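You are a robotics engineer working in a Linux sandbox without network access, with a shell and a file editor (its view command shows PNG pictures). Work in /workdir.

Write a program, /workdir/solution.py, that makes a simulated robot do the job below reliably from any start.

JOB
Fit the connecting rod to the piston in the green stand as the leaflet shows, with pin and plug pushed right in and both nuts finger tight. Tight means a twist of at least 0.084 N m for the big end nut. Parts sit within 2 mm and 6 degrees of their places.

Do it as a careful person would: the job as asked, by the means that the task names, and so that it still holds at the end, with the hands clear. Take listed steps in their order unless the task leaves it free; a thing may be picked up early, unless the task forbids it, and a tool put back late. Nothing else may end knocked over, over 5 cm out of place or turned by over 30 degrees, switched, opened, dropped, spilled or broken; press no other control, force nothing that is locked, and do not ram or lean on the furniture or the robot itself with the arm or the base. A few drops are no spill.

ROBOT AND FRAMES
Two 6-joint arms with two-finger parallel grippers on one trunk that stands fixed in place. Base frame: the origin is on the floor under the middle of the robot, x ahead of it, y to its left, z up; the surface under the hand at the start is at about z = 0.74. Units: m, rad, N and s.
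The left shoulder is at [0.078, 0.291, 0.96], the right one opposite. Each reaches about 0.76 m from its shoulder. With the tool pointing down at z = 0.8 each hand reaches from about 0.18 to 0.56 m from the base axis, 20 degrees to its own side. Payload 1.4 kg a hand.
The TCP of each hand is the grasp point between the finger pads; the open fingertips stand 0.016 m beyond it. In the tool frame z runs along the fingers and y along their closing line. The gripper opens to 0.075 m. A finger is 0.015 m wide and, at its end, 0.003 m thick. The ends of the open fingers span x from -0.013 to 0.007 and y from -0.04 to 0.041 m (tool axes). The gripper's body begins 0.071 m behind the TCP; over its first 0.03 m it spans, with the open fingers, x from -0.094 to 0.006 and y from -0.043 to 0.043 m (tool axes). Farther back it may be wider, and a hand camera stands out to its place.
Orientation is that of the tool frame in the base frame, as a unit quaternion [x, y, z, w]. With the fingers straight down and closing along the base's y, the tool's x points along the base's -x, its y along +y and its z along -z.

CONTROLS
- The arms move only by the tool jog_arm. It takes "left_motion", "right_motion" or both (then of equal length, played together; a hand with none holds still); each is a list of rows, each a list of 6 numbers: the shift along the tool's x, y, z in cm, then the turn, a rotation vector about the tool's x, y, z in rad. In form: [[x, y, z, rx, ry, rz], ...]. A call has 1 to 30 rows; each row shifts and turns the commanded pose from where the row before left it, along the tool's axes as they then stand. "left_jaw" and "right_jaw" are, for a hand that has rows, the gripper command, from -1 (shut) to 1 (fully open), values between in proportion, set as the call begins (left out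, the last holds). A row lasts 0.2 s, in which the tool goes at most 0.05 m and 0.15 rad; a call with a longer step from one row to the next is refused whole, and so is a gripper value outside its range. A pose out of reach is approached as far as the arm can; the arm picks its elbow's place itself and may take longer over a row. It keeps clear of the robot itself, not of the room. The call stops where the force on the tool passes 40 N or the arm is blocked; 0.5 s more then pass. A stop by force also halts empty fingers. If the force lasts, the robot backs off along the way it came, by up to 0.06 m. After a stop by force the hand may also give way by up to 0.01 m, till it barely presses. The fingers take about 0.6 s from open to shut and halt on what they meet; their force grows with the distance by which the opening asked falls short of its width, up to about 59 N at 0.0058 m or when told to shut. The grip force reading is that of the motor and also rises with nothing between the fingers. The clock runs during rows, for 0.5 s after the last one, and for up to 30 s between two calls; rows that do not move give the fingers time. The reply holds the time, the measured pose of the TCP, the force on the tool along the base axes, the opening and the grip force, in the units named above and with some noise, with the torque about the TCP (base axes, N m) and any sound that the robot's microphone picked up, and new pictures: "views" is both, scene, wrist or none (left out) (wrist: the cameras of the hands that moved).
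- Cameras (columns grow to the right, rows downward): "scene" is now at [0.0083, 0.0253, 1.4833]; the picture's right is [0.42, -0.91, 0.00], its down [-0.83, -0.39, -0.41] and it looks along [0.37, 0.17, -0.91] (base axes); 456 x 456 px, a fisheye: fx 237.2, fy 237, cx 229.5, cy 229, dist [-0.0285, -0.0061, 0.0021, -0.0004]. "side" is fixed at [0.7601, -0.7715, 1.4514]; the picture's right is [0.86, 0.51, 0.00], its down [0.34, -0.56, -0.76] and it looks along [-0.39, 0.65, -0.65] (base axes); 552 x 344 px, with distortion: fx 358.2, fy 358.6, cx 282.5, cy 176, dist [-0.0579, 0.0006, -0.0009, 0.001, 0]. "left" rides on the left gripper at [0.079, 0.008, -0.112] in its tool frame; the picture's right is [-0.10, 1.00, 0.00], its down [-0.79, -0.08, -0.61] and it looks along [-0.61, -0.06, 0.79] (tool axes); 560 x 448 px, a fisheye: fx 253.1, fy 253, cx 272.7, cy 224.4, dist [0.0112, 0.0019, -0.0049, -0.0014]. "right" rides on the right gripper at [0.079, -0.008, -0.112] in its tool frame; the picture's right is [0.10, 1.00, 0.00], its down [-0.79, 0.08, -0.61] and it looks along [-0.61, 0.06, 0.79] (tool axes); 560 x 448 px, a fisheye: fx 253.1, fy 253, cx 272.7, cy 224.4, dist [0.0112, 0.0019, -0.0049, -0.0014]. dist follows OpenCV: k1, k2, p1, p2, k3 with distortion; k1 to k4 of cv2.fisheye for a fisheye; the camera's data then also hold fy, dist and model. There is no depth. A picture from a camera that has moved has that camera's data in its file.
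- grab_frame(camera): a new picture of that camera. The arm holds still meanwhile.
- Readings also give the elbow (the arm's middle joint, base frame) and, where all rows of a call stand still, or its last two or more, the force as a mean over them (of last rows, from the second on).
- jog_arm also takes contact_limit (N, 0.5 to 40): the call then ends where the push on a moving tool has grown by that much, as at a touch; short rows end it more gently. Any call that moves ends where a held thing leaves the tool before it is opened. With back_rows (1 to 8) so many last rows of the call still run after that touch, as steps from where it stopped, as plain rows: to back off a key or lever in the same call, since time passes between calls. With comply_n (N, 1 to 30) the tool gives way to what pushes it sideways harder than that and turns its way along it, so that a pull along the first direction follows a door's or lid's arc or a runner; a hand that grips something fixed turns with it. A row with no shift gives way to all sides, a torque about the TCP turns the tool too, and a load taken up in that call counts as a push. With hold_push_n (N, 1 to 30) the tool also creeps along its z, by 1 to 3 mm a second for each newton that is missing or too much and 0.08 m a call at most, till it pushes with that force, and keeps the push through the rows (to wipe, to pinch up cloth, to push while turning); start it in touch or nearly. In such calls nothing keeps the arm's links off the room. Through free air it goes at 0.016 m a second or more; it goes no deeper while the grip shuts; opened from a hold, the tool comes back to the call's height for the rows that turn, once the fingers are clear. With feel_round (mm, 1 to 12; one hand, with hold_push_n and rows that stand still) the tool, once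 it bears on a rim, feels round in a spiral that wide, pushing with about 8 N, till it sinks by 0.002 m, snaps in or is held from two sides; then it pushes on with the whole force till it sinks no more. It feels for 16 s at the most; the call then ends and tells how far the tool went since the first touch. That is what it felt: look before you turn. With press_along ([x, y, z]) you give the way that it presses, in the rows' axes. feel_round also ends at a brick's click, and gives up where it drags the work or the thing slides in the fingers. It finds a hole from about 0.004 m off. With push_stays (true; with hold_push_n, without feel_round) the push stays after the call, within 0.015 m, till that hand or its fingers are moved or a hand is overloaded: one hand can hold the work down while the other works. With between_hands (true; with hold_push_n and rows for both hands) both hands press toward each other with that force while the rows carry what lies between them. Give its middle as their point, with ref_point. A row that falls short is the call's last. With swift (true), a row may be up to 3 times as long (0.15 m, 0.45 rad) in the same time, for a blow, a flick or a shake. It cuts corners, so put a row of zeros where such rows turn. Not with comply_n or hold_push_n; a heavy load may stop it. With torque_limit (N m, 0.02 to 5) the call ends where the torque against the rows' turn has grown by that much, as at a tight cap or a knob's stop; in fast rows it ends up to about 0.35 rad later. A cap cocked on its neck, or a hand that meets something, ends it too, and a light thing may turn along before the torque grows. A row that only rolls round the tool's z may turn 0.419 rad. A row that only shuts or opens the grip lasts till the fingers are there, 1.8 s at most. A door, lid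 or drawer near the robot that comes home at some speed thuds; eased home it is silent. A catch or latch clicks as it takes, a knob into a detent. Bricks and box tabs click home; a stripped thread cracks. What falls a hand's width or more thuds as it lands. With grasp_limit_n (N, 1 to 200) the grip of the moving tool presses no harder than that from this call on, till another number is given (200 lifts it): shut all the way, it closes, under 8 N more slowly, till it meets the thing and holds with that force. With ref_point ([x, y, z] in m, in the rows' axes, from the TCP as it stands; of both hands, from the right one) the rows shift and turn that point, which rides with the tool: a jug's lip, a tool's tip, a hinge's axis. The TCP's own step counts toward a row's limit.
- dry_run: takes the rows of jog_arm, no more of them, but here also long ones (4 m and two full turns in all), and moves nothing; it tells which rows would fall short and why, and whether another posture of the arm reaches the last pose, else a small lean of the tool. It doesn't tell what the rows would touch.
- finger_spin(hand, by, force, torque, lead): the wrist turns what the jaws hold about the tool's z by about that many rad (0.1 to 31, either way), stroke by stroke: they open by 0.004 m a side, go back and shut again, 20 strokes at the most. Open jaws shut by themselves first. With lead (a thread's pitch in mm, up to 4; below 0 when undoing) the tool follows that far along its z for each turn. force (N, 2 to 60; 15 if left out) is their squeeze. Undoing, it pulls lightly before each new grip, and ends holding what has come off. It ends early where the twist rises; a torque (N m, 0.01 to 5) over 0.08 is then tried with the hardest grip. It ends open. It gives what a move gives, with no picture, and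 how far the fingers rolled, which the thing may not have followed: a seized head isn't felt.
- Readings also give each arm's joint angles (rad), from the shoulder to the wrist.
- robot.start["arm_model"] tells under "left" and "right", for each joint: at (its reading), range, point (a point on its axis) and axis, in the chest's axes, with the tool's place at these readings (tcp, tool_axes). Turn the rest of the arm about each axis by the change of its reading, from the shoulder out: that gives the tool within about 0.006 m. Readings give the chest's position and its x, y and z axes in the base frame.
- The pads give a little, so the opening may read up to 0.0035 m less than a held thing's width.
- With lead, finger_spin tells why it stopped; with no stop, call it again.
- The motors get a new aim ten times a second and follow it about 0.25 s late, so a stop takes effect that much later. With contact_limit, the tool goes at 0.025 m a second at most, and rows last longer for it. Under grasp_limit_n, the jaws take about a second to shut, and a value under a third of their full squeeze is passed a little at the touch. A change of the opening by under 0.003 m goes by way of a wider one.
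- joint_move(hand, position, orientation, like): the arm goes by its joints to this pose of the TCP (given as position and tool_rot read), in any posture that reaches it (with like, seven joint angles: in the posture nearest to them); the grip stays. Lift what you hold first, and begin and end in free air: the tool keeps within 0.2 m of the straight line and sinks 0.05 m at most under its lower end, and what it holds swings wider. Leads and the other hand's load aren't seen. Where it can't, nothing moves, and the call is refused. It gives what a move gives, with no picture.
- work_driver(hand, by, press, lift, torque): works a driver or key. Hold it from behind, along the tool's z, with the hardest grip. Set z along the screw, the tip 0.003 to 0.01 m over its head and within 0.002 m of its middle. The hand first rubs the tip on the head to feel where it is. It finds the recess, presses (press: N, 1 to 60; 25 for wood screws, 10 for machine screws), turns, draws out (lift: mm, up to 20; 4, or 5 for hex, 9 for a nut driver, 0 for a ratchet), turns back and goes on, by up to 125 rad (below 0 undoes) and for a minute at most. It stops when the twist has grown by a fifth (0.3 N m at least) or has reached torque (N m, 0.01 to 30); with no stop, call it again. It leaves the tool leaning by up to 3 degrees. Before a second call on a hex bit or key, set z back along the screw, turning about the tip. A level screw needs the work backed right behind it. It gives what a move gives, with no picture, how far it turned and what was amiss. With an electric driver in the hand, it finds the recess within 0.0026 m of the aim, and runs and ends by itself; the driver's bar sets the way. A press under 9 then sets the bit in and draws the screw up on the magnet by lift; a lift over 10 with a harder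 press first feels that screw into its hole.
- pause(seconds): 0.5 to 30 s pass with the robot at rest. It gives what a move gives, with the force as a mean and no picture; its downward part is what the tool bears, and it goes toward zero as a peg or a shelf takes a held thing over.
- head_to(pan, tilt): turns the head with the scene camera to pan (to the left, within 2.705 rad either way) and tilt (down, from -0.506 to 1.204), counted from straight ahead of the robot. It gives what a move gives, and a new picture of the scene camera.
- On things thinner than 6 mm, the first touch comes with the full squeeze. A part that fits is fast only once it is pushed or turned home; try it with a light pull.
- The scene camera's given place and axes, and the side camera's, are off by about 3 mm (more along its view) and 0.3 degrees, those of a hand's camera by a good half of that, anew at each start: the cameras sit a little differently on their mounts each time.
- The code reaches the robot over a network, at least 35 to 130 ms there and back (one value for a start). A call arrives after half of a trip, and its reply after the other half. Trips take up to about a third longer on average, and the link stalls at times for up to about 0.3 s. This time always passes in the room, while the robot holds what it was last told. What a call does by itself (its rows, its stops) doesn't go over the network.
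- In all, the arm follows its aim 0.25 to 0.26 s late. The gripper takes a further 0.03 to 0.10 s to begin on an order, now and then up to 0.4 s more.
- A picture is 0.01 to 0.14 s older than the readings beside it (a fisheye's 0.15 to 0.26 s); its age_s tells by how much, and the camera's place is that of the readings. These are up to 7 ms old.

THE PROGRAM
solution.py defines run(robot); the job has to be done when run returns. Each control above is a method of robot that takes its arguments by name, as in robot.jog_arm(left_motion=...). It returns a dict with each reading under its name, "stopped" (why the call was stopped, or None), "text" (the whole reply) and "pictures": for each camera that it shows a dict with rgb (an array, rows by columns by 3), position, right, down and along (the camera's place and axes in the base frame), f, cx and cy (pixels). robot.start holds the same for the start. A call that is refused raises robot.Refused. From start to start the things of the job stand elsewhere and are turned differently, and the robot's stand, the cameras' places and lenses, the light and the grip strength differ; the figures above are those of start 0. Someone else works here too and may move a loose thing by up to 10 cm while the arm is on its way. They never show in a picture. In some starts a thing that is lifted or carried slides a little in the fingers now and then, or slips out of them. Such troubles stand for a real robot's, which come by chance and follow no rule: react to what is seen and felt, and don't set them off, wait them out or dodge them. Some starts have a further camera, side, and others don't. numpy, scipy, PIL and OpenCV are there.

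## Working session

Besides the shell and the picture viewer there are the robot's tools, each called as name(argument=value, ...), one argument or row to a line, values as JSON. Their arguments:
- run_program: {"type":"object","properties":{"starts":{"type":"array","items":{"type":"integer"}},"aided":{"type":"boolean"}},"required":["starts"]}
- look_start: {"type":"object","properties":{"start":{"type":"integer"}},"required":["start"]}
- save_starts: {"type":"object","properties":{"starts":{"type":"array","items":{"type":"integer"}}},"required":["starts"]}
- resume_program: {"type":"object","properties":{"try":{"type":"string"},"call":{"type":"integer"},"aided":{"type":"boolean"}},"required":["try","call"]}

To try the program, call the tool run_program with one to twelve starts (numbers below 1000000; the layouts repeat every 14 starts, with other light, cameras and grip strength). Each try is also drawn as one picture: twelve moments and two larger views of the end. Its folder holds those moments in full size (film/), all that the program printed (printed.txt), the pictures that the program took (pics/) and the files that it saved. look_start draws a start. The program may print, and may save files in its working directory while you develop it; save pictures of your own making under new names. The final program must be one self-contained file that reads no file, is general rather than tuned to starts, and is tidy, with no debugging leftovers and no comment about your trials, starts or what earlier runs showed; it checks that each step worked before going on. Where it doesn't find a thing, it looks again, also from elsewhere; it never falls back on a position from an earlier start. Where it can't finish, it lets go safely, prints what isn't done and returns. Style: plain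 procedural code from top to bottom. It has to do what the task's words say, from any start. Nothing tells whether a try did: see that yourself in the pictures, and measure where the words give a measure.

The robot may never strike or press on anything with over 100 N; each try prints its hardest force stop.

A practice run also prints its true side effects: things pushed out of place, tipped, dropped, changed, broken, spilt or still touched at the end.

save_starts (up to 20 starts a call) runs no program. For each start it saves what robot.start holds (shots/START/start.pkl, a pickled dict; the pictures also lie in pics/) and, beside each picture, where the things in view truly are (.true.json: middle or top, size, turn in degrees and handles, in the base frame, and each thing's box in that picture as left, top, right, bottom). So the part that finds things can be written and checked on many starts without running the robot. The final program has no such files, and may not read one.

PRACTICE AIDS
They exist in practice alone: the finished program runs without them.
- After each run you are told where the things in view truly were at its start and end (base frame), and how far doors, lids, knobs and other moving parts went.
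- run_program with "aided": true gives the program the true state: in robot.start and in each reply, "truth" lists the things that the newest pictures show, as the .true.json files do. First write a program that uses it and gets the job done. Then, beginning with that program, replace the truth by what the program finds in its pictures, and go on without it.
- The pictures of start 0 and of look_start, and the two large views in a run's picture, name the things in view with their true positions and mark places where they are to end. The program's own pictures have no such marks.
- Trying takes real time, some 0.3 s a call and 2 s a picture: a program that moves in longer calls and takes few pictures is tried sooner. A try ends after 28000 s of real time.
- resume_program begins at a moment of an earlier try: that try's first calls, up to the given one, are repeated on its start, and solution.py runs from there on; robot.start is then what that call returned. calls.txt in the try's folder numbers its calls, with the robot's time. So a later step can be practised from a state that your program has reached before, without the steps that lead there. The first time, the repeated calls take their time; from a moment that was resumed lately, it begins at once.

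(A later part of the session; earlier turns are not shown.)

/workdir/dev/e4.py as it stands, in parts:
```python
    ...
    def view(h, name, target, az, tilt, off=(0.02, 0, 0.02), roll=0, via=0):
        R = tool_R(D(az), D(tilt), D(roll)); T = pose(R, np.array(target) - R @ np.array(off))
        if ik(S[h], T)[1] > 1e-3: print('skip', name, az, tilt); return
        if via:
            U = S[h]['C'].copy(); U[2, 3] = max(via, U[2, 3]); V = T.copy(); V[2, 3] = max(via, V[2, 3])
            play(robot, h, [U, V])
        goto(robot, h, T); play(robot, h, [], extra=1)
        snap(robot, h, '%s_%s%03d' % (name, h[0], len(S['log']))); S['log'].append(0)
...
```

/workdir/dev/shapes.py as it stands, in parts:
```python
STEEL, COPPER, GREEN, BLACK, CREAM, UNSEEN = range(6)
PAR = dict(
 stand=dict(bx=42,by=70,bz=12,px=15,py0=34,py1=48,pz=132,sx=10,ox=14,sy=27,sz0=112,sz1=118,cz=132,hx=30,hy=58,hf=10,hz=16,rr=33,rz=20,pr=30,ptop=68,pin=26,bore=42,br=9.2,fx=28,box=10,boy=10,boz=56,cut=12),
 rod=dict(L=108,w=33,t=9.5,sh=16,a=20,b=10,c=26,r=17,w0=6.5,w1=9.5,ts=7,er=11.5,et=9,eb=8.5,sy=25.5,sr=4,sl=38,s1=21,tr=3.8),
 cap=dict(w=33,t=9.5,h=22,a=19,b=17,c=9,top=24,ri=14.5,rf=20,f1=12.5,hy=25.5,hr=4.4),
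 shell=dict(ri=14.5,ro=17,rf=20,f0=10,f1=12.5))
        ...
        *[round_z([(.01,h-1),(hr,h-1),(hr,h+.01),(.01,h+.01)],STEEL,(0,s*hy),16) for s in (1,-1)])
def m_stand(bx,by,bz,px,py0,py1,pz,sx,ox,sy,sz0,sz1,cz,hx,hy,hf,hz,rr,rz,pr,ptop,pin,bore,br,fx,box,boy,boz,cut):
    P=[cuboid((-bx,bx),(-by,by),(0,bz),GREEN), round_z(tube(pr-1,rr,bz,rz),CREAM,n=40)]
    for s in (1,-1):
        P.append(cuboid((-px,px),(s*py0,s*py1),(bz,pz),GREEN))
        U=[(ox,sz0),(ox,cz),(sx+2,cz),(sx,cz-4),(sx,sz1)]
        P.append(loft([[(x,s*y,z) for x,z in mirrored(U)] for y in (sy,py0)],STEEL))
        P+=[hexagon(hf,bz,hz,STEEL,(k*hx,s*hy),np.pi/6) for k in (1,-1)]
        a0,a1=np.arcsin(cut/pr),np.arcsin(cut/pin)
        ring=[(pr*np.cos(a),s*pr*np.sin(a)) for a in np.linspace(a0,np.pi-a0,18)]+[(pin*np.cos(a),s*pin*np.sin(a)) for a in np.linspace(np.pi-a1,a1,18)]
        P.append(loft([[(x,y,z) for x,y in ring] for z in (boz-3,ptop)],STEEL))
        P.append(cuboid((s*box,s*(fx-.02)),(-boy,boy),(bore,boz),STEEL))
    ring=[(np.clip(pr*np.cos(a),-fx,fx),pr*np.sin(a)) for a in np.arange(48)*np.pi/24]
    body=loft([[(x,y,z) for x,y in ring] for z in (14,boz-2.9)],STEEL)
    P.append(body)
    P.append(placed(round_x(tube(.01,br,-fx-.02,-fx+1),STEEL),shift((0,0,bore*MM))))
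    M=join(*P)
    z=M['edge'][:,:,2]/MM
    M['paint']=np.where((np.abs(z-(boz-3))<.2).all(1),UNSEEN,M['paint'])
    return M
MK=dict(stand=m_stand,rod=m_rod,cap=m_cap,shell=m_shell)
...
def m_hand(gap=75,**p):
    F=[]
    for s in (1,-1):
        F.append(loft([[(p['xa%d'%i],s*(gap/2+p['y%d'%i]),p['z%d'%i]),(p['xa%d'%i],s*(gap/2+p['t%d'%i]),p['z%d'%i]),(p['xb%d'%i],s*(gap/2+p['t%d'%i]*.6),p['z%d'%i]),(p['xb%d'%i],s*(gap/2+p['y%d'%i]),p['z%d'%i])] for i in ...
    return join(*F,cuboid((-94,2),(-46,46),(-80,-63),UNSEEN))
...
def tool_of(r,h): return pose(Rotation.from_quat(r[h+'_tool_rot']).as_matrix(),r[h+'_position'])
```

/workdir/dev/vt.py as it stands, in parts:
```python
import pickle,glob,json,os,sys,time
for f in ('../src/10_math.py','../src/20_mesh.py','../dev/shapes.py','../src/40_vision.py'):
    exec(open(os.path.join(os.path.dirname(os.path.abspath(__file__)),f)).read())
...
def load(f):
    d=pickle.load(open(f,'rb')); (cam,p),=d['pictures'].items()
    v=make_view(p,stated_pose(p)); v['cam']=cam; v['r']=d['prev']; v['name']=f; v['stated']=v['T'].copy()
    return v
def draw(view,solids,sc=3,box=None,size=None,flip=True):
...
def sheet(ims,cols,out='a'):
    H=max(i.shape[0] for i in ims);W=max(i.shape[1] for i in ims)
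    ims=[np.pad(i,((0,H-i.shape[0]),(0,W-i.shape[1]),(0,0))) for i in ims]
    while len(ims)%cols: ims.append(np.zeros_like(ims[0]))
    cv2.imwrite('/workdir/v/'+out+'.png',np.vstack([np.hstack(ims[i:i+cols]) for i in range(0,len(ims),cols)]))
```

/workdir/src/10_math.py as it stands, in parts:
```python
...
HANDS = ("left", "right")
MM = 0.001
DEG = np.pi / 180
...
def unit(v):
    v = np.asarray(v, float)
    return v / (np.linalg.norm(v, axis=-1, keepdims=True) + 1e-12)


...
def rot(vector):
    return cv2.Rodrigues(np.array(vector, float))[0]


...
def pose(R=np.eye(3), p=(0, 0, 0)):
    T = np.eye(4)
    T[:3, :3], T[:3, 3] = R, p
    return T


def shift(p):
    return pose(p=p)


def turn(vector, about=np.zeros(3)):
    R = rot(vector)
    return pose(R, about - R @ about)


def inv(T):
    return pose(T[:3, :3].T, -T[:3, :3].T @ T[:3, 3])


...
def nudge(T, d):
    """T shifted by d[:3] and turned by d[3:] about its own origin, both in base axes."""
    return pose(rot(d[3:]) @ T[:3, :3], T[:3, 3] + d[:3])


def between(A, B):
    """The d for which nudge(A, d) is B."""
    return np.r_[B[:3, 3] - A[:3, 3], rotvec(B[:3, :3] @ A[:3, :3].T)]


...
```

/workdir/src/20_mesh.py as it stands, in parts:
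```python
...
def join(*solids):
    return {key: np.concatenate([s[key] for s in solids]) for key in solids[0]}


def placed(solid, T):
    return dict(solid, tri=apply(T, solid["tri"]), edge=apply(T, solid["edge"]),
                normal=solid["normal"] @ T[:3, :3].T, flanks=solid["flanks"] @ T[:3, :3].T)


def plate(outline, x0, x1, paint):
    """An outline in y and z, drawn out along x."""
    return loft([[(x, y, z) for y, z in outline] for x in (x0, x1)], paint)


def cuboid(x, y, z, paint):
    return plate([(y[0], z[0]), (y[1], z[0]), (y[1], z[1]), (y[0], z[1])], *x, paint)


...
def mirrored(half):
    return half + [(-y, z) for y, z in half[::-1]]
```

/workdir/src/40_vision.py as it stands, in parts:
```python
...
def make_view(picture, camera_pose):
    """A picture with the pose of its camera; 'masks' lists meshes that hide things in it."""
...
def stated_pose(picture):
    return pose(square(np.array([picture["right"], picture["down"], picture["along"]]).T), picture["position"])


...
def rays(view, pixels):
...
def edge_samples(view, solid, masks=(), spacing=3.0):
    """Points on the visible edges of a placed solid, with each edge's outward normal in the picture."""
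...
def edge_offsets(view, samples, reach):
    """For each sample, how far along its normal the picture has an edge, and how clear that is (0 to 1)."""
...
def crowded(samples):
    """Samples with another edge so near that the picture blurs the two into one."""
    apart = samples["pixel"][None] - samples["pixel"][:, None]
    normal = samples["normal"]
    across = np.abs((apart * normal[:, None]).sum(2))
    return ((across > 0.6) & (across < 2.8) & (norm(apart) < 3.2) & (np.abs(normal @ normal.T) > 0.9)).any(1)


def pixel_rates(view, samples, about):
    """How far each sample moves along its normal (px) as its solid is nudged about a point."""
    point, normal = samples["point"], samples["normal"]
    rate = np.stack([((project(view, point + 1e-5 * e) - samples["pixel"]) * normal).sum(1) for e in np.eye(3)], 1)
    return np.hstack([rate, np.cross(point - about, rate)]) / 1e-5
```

View /workdir/v/a.png

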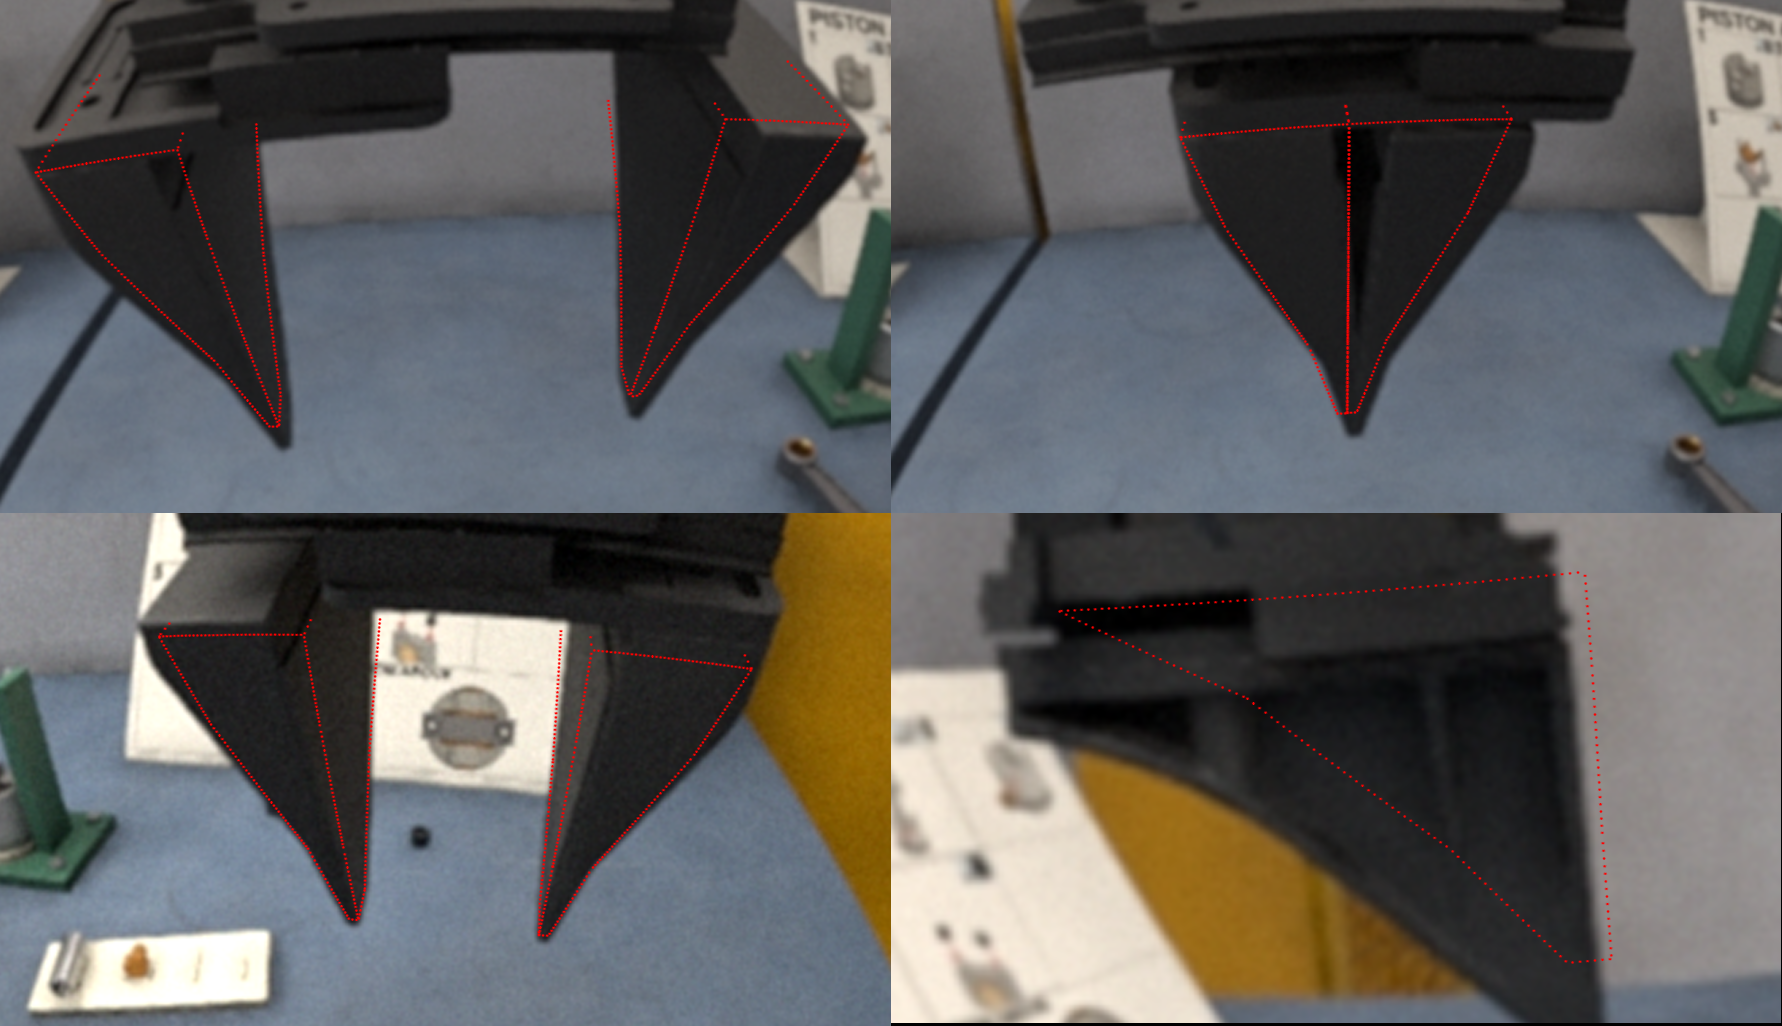

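```bash
cd /workdir/src; cat >> 40_vision.py <<'EOF'
def spread(mm, degrees):
    """Covariance of a nudge, from its usual sizes along and about the base axes."""
    return np.diag(np.r_[np.ones(3) * mm * MM, np.ones(3) * degrees * DEG] ** 2)


def moved_spread(covariance, lever):
    """The covariance of the same nudge, told about a point that lies a lever away."""
    A = np.eye(6)
    A[:3, 3:] = np.cross(np.eye(3), lever).T
    return A @ covariance @ A.T


def edge_terms(view, solid, masks, reach):
    """Samples of a placed solid, their offsets to the picture's edges (px), and their weights."""
    samples = edge_samples(view, solid, masks, spacing=2.0 if reach < 3 else 3.0)
    if "only" in view:
        keep = samples["rim"] & (samples["paint"] == view["only"])
        samples = {key: value[keep] for key, value in samples.items()}
    if not len(samples["point"]):
        return samples, np.zeros(0), np.zeros(0)
    offset, clear = edge_offsets(view, samples, reach)
    trust = np.where(crowded(samples), 0.15, 1.0) * np.where(samples["rim"], 1.0, 0.5)
    samples["match"] = np.sqrt(clear) * np.exp(-0.5 * (offset / 0.7) ** 2)
    samples["trust"] = trust
    return samples, offset, clear * trust


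def fit(views, solid, guess, covariance, masks=(), reaches=(7, 5, 4, 3, 2.5, 2, 2), begin=None):
    """The pose of a solid, near the guess, that lays its edges on those in the views.

    Returns the pose, the information that the pictures hold about it, and the share of edges that match."""
    T = guess if begin is None else begin
    stiffness = np.linalg.inv(covariance)
    for reach in reaches:
        here = placed(solid, T)
        terms = [(view, *edge_terms(view, here, masks, reach)) for view in views]
        terms = [t for t in terms if len(t[2])]
        if sum(len(t[2]) for t in terms) < 8:
            return guess, np.zeros((6, 6)), 0.0
        rates = np.vstack([pixel_rates(view, samples, T[:3, 3]) for view, samples, _, _ in terms])
        offset, weight = (np.concatenate([t[i] for t in terms]) for i in (2, 3))
        step = np.zeros(6)
        for scale in reach * np.array([0.6, 0.4, 0.25, 0.25]):
            w = weight / (1 + ((offset - rates @ step) / scale) ** 2) ** 2 / (0.3 * reach) ** 2
            information = rates.T @ (rates * w[:, None])
            step = np.linalg.solve(information + stiffness, rates.T @ (w * offset) + stiffness @ between(T, guess))
        T = nudge(T, step)
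    match, trust = (np.concatenate([t[1][key] for t in terms]) for key in ("match", "trust"))
    return T, information, float(match @ trust / trust.sum())


def greenness(view):
    colour = np.log(cv2.GaussianBlur(view["image"], (0, 0), 1.0) + 6)
    lead = np.minimum(colour[..., 1] - colour[..., 0] - 0.12, 1.5 * (colour[..., 1] - colour[..., 2]))
    return np.clip(lead / 0.2, 0, 1)


def best_shift(shade, pixels, weights, reach):
    """The shift (px) at which the weighted pixels gather most from a one-channel image, and that sum."""
    spots = np.round(pixels).astype(int)
    low = spots.min(0)
    stamp = np.zeros(np.ptp(spots, axis=0)[::-1] + 1, np.float32)
    np.add.at(stamp, tuple((spots - low).T[::-1]), weights)
    size = np.array(stamp.shape[::-1]) + 2 * reach
    patch = cv2.warpAffine(shade, np.c_[np.eye(2), reach - low], tuple(map(int, size)), flags=cv2.INTER_NEAREST)
    _, best, _, at = cv2.minMaxLoc(cv2.matchTemplate(patch, stamp, cv2.TM_CCORR))
    return np.array(at) - reach, best


def swung(view, T, pixel, step):
    """T swung about the camera so that what showed at a pixel shows a step away."""
    a, b = rays(view, np.array([pixel, pixel + step]))
    return turn(unit(np.cross(a, b)) * np.arccos(min(a @ b, 1)), view["T"][:3, 3]) @ T


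def rough_stand(view, solid, guess, covariance, reach):
    """The stand's pose from its green outline alone."""
    green = greenness(view)
    T = guess
    for span in (reach, reach // 3):
        samples = edge_samples(view, placed(solid, T))
        keep = samples["rim"] & (samples["paint"] == GREEN)
        if keep.sum() < 20:
            return guess
        pixel, normal = samples["pixel"][keep], samples["normal"][keep]
        step, _ = best_shift(cv2.GaussianBlur(green, (0, 0), 2.5), np.vstack([pixel - 5 * normal, pixel + 5 * normal]),
                             np.repeat([1.0, -0.8], len(pixel)), span)
        T = swung(view, T, pixel.mean(0), step)
    outline = dict(view, image=np.repeat(100 * green[..., None], 3, 2), grain=5.0, only=GREEN)
    return fit([outline], solid, guess, covariance, reaches=(18, 14, 10, 7, 5, 4), begin=T)[0]


EOF
cd ../dev; cat >> vt.py <<'EOF'
def bundle(name,groups,free,its=6,sig=3.0,reach=None,quiet=False):
    """groups: dict(views,T,guess,cov); view may have 'kw' and 'L' (local transform)"""
    P=PAR[name]; p0=np.array([P[k] for k in free],float); n=len(free)
    for it in range(its):
        rc=reach or (4 if it<its//3 else 3 if it<2*its//3 else 2)
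        cache={}
        def meshes(kw):
            k=tuple(kw.items())
            if k not in cache:
                M=MK[name](**P,**kw); cache[k]=(M,[(MK[name](**dict(P,**{f:P[f]+.01}),**kw)['edge']-M['edge'])/.01 for f in free])
            return cache[k]
        H=np.eye(n)/sig**2; g=(p0-np.array([P[k] for k in free]))/sig**2; back=[]; sc=[]
        for G in groups:
            A=[];B=[];o=[];w=[]
            for v in G['views']:
                M,dM=meshes(v.get('kw',{}))
                s,off,wt=edge_terms(v,placed(M,G['T']),G.get('masks',()),rc)
                if len(off)==0: continue
                R=pixel_rates(v,s,G['T'][:3,3]); sh=s['share'][:,None]
                B.append(np.stack([(((d[s['index'],0]*(1-sh)+d[s['index'],1]*sh)@G['T'][:3,:3].T)*R[:,:3]).sum(1) for d in dM],1))
                A.append(R);o.append(off);w.append(wt/(1+(off/(rc*.35))**2)**(1 if rc>2 else 2)/.36); sc.append(s['match']@s['trust']/s['trust'].sum())
            if not A: back.append(None); continue
            A=np.vstack(A);B=np.vstack(B);o=np.concatenate(o);w=np.concatenate(w)
            K=np.linalg.inv(G['cov']); Hi=np.linalg.inv(A.T@(A*w[:,None])+K); ga=A.T@(w*o)+K@between(G['T'],G['guess']); C=A.T@(B*w[:,None])
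            H+=B.T@(B*w[:,None])-C.T@Hi@C; g+=B.T@(w*o)-C.T@Hi@ga; back.append((Hi,ga,C))
        d=np.linalg.solve(H,g)
        for k,x in zip(free,d): P[k]=float(P[k]+x)
        for G,b in zip(groups,back):
            if b: G['T']=nudge(G['T'],b[0]@(b[1]-b[2]@d))
    if not quiet: print(name,'score %.3f'%np.mean(sc),' '.join('%s=%.2f'%(k,P[k]) for k in P))
def save(): json.dump(PAR,open('/workdir/dev/par.json','w'))
MOUNT={'left':pose(rot([-.4962,-.545,1.6031]),(.0788,.008,-.1125)),'right':pose(rot([-.5334,-.4824,1.4163]),(.0788,-.008,-.1125))}
def own_mask(v):
    T=v['T']@inv(MOUNT[v['cam']]); g=1000*v['r'][v['cam']+'_finger_gap']
    v['masks']=[placed(m_hand(g+d,**PAR['hand']),T@shift((.002,0,.002))) for d in (-5,5)]
EOF
cat > fh.py <<'EOF'
from vt import *
G=[];MM_={h:[] for h in HANDS}
def add(vs,h):
    for v in vs:
        MM_[h].append(between(np.eye(4),inv(tool_of(v['r'],h))@v['T']))
        v['T']=MOUNT[h]; v['kw']=dict(gap={.038:37.5,.037:37.5}.get(v['r'][h+'_finger_gap'],1000*v['r'][h+'_finger_gap'])); v['only']=BLACK
    G.append(dict(views=vs,T=np.eye(4),guess=np.eye(4),cov=moved_spread(spread(1.7,.17),-MOUNT[h][:3,3])))
for s in (0,14,28,42,56,70):
    for h in HANDS: add([load(f) for f in glob.glob(f'../runs/006_start{s}/own_{h[0]}*.pkl')],h)
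for s in range(1,20):
    d=pickle.load(open(f'../shots/{s}/start.pkl','rb'))
    for h in HANDS:
        p=d['pictures'][h]; v=make_view(p,stated_pose(p)); v['r']=d; add([v],h)
for h in HANDS: print(np.mean(MM_[h],0)*1000,np.std(MM_[h],0)*1000); print(np.array(MM_[h])[:18:3]*1000)
PAR['hand'].update(z0=10,xa0=6,xb0=-3,t0=1.7,z3=-60)
free=[k for k in PAR['hand'] if k not in('z1','z2','z3','y0','y1','y2','y3')]
bundle('hand',G,[],4,reach=8)
bundle('hand',G,free,12,sig=2)
print(np.array([between(MOUNT[HANDS[i%2]],inv(g['T'])@MOUNT[HANDS[i%2]]) for i,g in enumerate(G)]).std(0)*1000)
print(np.array([between(MOUNT[HANDS[i%2]],inv(g['T'])@MOUNT[HANDS[i%2]]) for i,g in enumerate(G)]).mean(0)*1000)
save()
sheet([draw(g['views'][k],[placed(m_hand(**g['views'][k]['kw'],**PAR['hand']),g['T'])],box=(130,160,420,350),sc=2) for g,k in ((G[0],0),(G[1],1),(G[2],2))],3)
EOF
python3 fh.py
```

```text
[  78.83    7.61 -112.87 -496.68 -547.77 1601.56] [0.43 0.56 0.13 1.29 1.49 1.09]
[[  78.97    8.1  -112.91 -496.78 -545.02 1603.15]
 [  78.45    7.1  -112.78 -497.13 -546.21 1601.35]
 [  78.84    8.25 -112.99 -495.95 -548.66 1602.61]
 [  78.39    6.8  -112.9  -498.23 -549.29 1602.08]
 [  79.03    6.8  -112.89 -497.25 -547.04 1600.76]
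 [  78.18    7.67 -112.97 -496.05 -548.14 1601.04]]
[  78.85   -7.69 -113.19 -533.36 -484.01 1415.48] [0.23 0.29 0.2  1.15 1.22 1.17]
[[  78.69   -8.09 -113.01 -533.26 -481.98 1415.95]
 [  79.03   -7.37 -112.94 -534.63 -483.65 1413.63]
 [  78.36   -8.18 -113.17 -532.36 -482.2  1413.75]
 [  78.97   -7.38 -113.17 -534.11 -487.12 1415.28]
 [  78.67   -7.5  -113.56 -534.47 -483.39 1413.32]
 [  78.79   -8.17 -113.34 -532.65 -484.2  1414.89]]Traceback (most recent call last):
  File "/workdir/dev/fh.py", line 17, in <module>
    bundle('hand',G,[],4,reach=8)
    ~~~~~~^^^^^^^^^^^^^^^^^^^^^^^
  File "/workdir/dev/vt.py", line 52, in bundle
    B.append(np.stack([(((d[s['index'],0]*(1-sh)+d[s['index'],1]*sh)@G['T'][:3,:3].T)*R[:,:3]).sum(1) for d in dM],1))
             ~~~~~~~~^^^^^^^^^^^^^^^^^^^^^^^^^^^^^^^^^^^^^^^^^^^^^^^^^^^^^^^^^^^^^^^^^^^^^^^^^^^^^^^^^^^^^^^^^^^^^^^^
    raise ValueError('need at least one array to stack')
ValueError: need at least one array to stack
```

View /workdir/v/a.png

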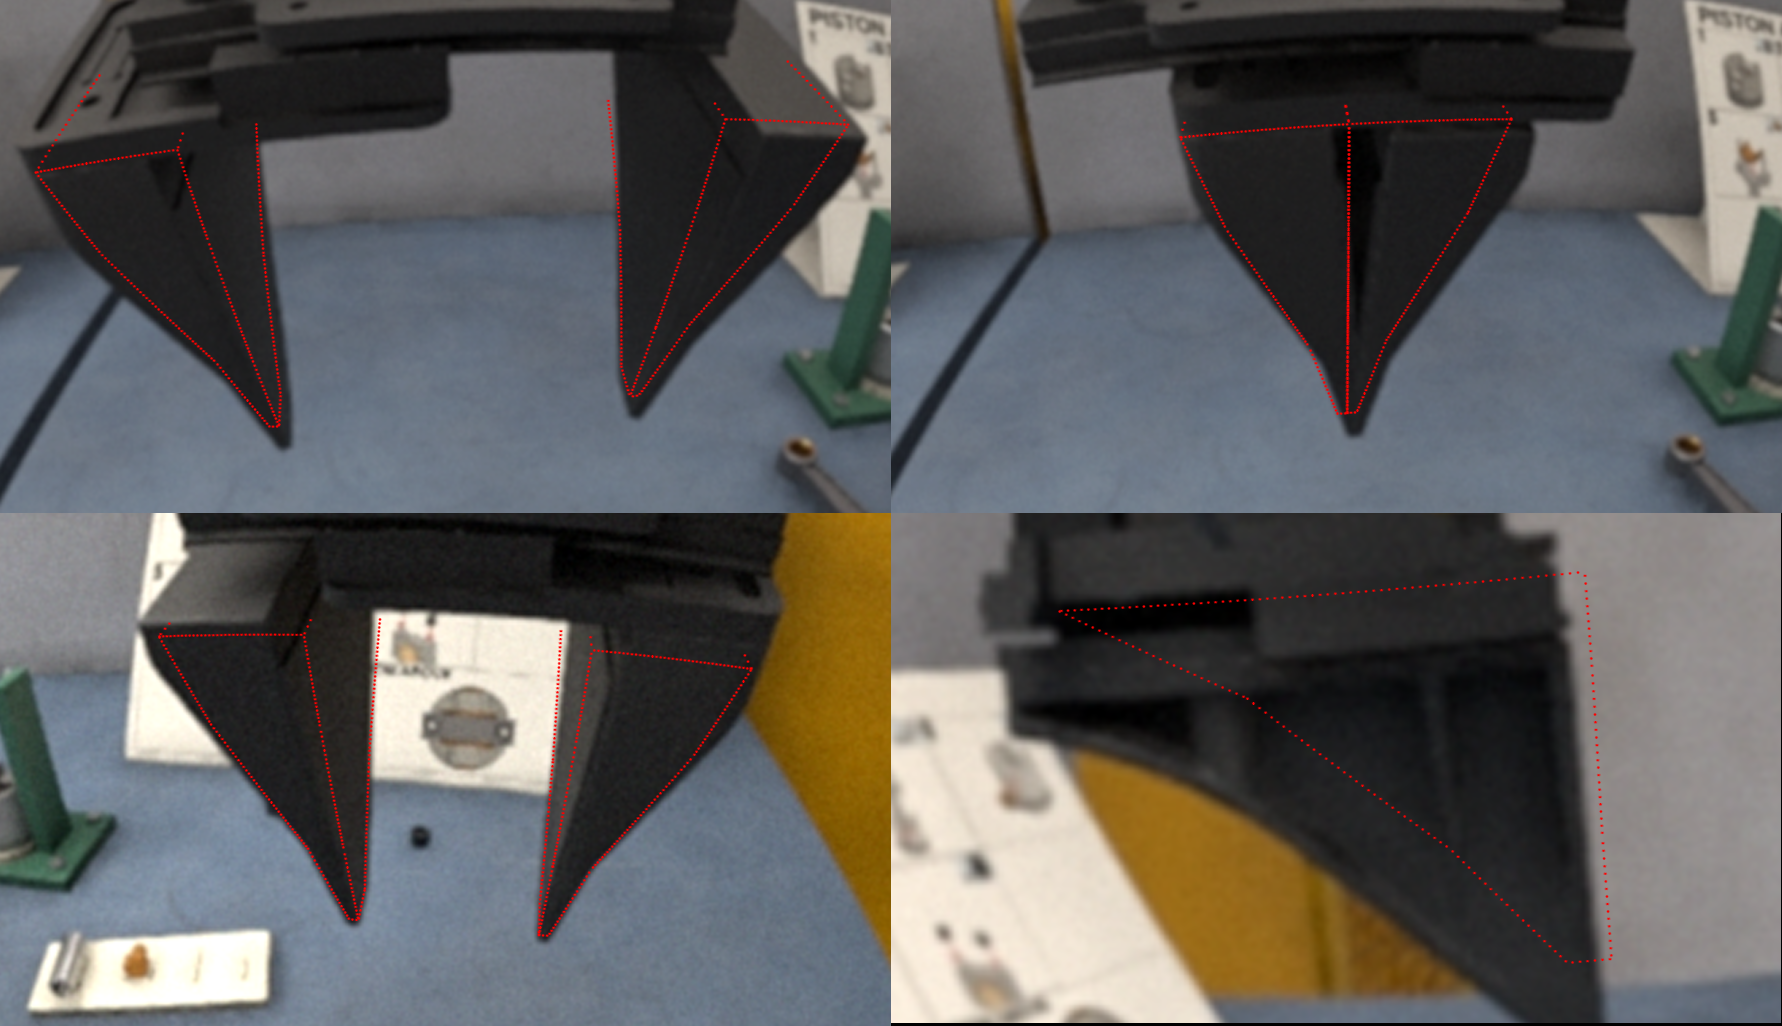

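```bash
cd /workdir/dev; sed -i "s/bundle('hand',G,\[\],4,reach=8)/bundle('hand',G,['z0'],4,sig=.1,reach=8)/; /print(np.mean(MM_/d" fh.py; sed -i "s/^MOUNT=.*/MOUNT={'left':pose(rot([-.4967,-.5478,1.6016]),(.0788,.0077,-.113)),'right':pose(rot([-.5334,-.484,1.4155]),(.0788,-.0077,-.113))}/" vt.py; python3 fh.py
cat > fs.py <<'EOF'
from vt import *
ST=shift((.57,0,.74))
fs=[f for s in (0,14,42,56,70) for f in sorted(glob.glob(f'../runs/006_start{s}/stand*.pkl'))]
PAR['stand'].update(pz=138,cz=138,sz0=116,sz1=123,bore=42,boz=58,bx=45,hx=34,hy=59)
M=m_stand(**PAR['stand']); G=[]; t=time.time()
for f in fs:
    v=load(f); own_mask(v)
    cov=moved_spread(spread(8,4),ST[:3,3]-tool_of(v['r'],v['cam'])[:3,3])
    T=rough_stand(v,M,ST,cov,60)
    T,_,sc=fit([v],M,ST,cov,begin=T)
    G.append(dict(views=[v],T=T,guess=ST,cov=cov,sc=sc))
print((time.time()-t)/len(fs),np.percentile([g['sc'] for g in G],[5,25,50,75,95]))
free=[k for k in PAR['stand'] if k not in('by','pr','fx')]
bundle('stand',G[::2],free,12,sig=2)
save();M=m_stand(**PAR['stand'])
for g in G: g['T'],_,g['sc']=fit(g['views'],M,ST,g['cov'],begin=g['T'])
print(np.percentile([g['sc'] for g in G],[0,5,25,50,75,95]))
sheet([draw(g['views'][0],[placed(M,g['T'])],size=(600,700)) for g in (G[0],G[3],G[25],G[85],G[104],G[162])],3,'b')
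EOF
python3 fs.py
```

```text
hand score 0.464 z0=11.32 xa0=6.00 xb0=-3.00 t0=1.70 z1=-15.00 xa1=5.00 xb1=-22.00 t1=7.00 z2=-45.00 xa2=5.00 xb2=-55.00 t2=18.00 z3=-60.00 xa3=5.00 xb3=-88.00 t3=22.00 y0=0.00 y1=0.00 y2=0.00 y3=0.00
hand score 0.694 z0=12.48 xa0=6.19 xb0=-6.08 t0=2.76 z1=-15.00 xa1=7.81 xb1=-26.31 t1=5.93 z2=-45.00 xa2=8.29 xb2=-44.34 t2=17.79 z3=-60.00 xa3=9.29 xb3=-83.64 t3=22.85 y0=0.00 y1=0.00 y2=0.00 y3=0.00
[1.56 0.91 1.7  2.06 1.63 1.85]
[-0.26  0.35 -1.24 -1.35 -0.54  0.04]
0.6612577652931213 [0.4  0.49 0.54 0.59 0.64]
stand score 0.646 bx=41.93 by=70.00 bz=12.28 px=15.62 py0=33.18 py1=46.45 pz=137.88 sx=8.75 ox=15.58 sy=26.12 sz0=117.36 sz1=124.31 cz=132.86 hx=29.97 hy=58.23 hf=6.61 hz=15.49 rr=32.47 rz=22.31 pr=30.00 ptop=65.89 pin=25.36 bore=44.01 br=8.57 fx=28.00 box=9.23 boy=9.27 boz=57.01 cut=12.92
[0.4  0.49 0.6  0.67 0.7  0.76]
```

View /workdir/v/b.png

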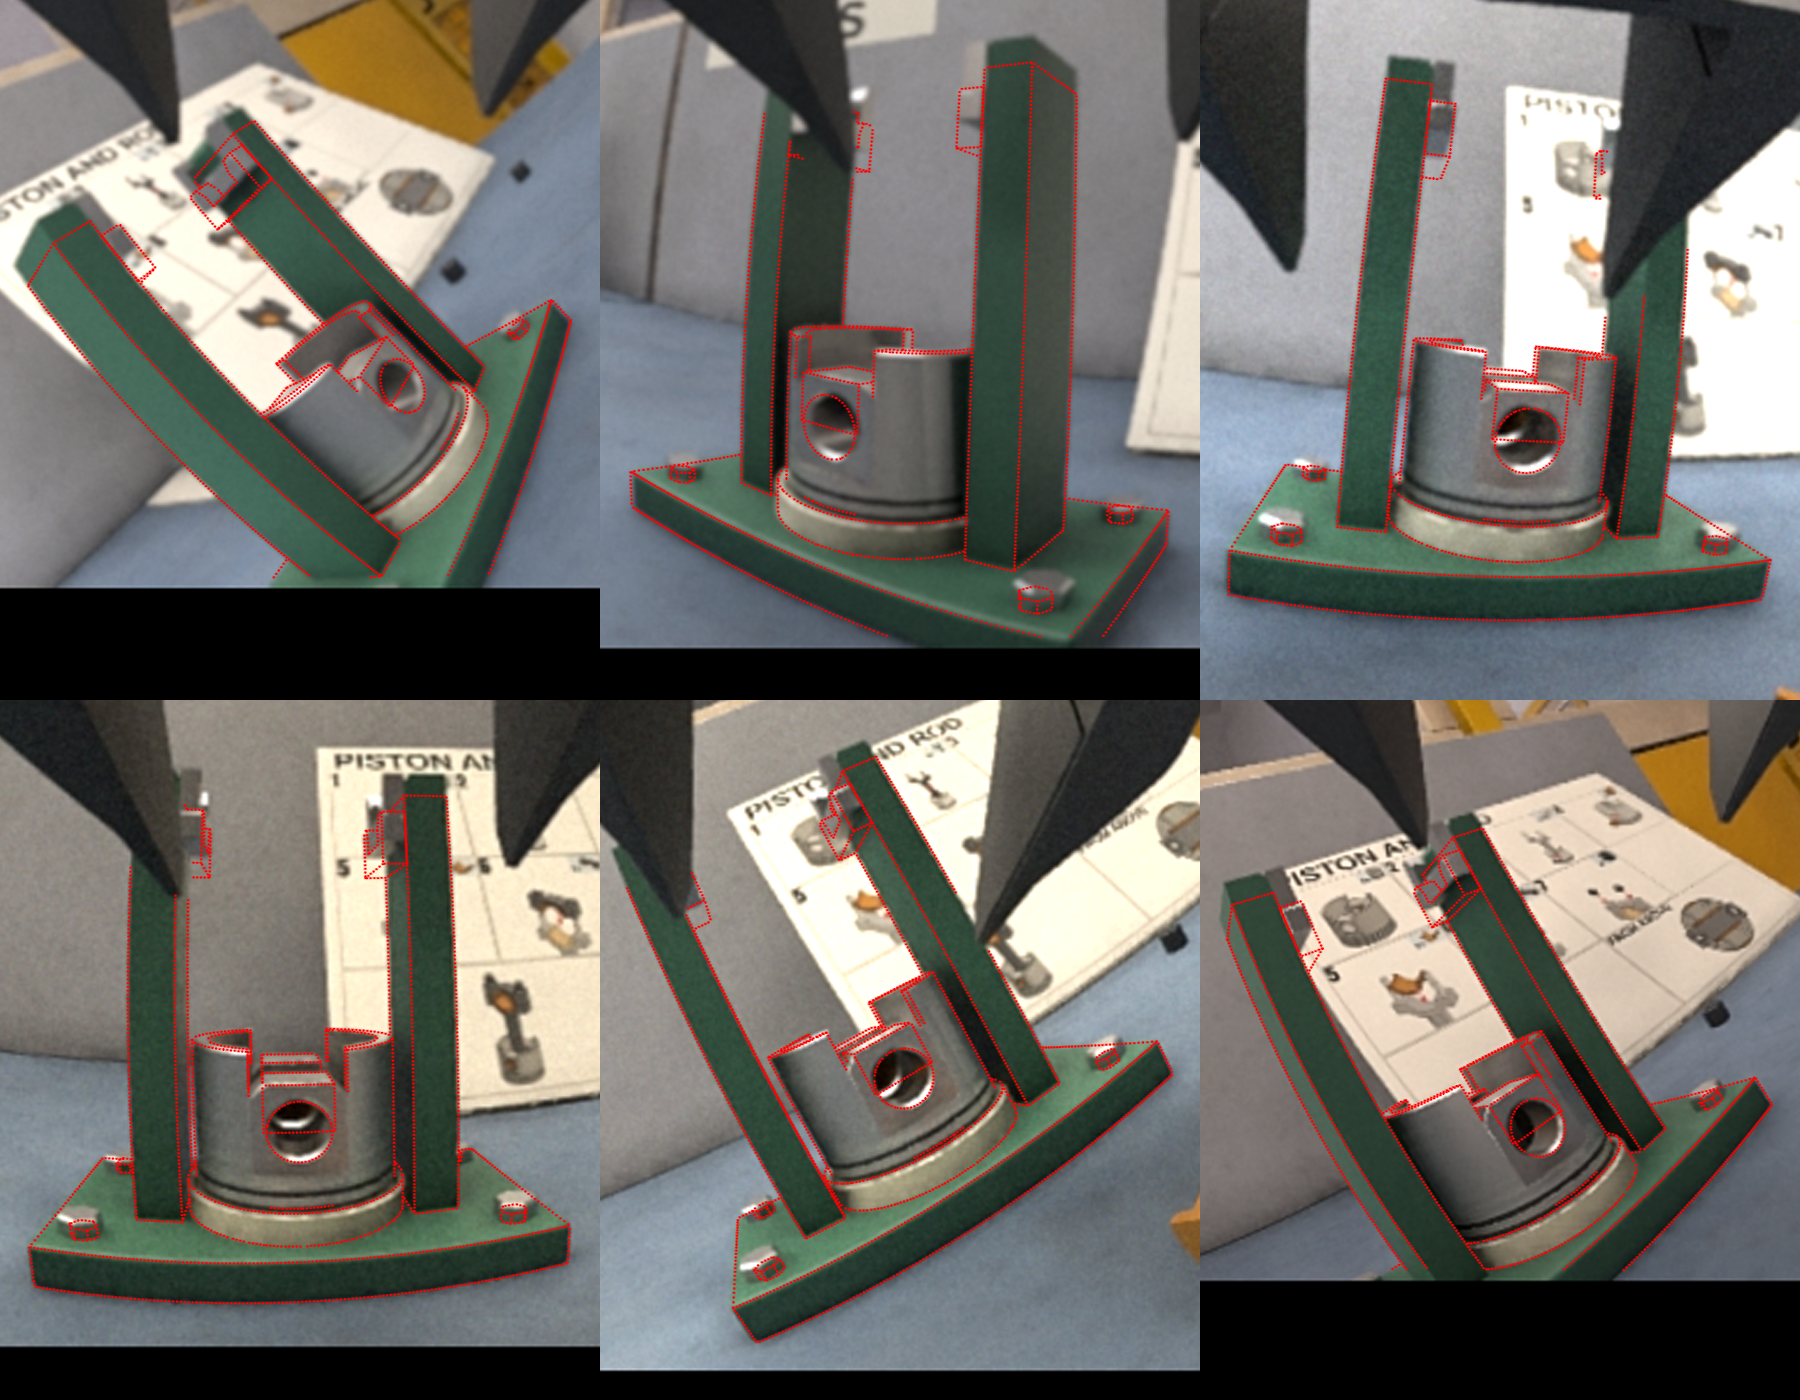

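```bash
cd /workdir/dev; python3 - <<'EOF'
s=open('shapes.py').read()
s=s.replace("P.append(cuboid((s*box,s*(fx-.02)),(-boy,boy),(bore,boz),STEEL))","P.append(plate(mirrored([(cut-.2,boz-3.1),(boy,boz)]),s*box,s*(fx-.02),STEEL))")
s=s.replace("U=[(ox,sz0),(ox,cz),(sx+2,cz),(sx,cz-4),(sx,sz1)]","U=[(ox,sz0),(ox,cz),(sx2,cz),(sx,cz2),(sx,sz1)]").replace("boz,cut):","boz,cut,sx2,cz2,ph):").replace("cut=12)","cut=12,sx2=13,cz2=140,ph=0)").replace("(k*hx,s*hy),np.pi/6)","(k*hx,s*hy),ph/5)")
open('shapes.py','w').write(s)
s=open('fs.py').read()
s=s.replace("PAR['stand'].update(pz=138,cz=138,sz0=116,sz1=123,bore=42,boz=58,bx=45,hx=34,hy=59)","PAR['stand'].update(pz=143.5,cz=143.5,sz0=122.5,sz1=128.5,hf=10,hz=17,sx=10)")
s=s.replace("fs=[f for s","fs=['../runs/002_start0/stand%d.pkl'%i for i in (0,1,2,4,5)]+['../runs/005_start0/stand_l00%d.pkl'%i for i in (0,1)]+['../runs/005_start14/stand_r000.pkl']+['../runs/006_start28/stand_r0%d.pkl'%i for i in (24,25,34,40,42)]+['../runs/006_start28/block_r044.pkl']+[f for s")
s=s.replace("not in('by','pr','fx')","not in('by',)").replace("G[::2]","G[:14]*3+G[14::2]").replace("(G[0],G[3],G[25],G[85],G[104],G[162])","(G[1],G[6],G[9])").replace("save();","save();pickle.dump({f:g['T'] for f,g in zip(fs,G)},open('standfits.pkl','wb'));")
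open('fs.py','w').write(s)
EOF
python3 fs.py
```

```text
0.7285589146836896 [0.52 0.63 0.67 0.71 0.76]
stand score 0.701 bx=41.08 by=70.00 bz=12.41 px=15.57 py0=32.92 py1=46.07 pz=144.22 sx=9.74 ox=15.61 sy=26.61 sz0=123.62 sz1=131.82 cz=144.33 hx=28.40 hy=58.94 hf=10.27 hz=18.57 rr=32.23 rz=22.47 pr=29.39 ptop=65.74 pin=25.17 bore=43.69 br=8.66 fx=26.41 box=9.62 boy=9.18 boz=56.92 cut=12.76 sx2=12.21 cz2=139.97 ph=0.07
[0.38 0.59 0.69 0.74 0.78 0.83]
```

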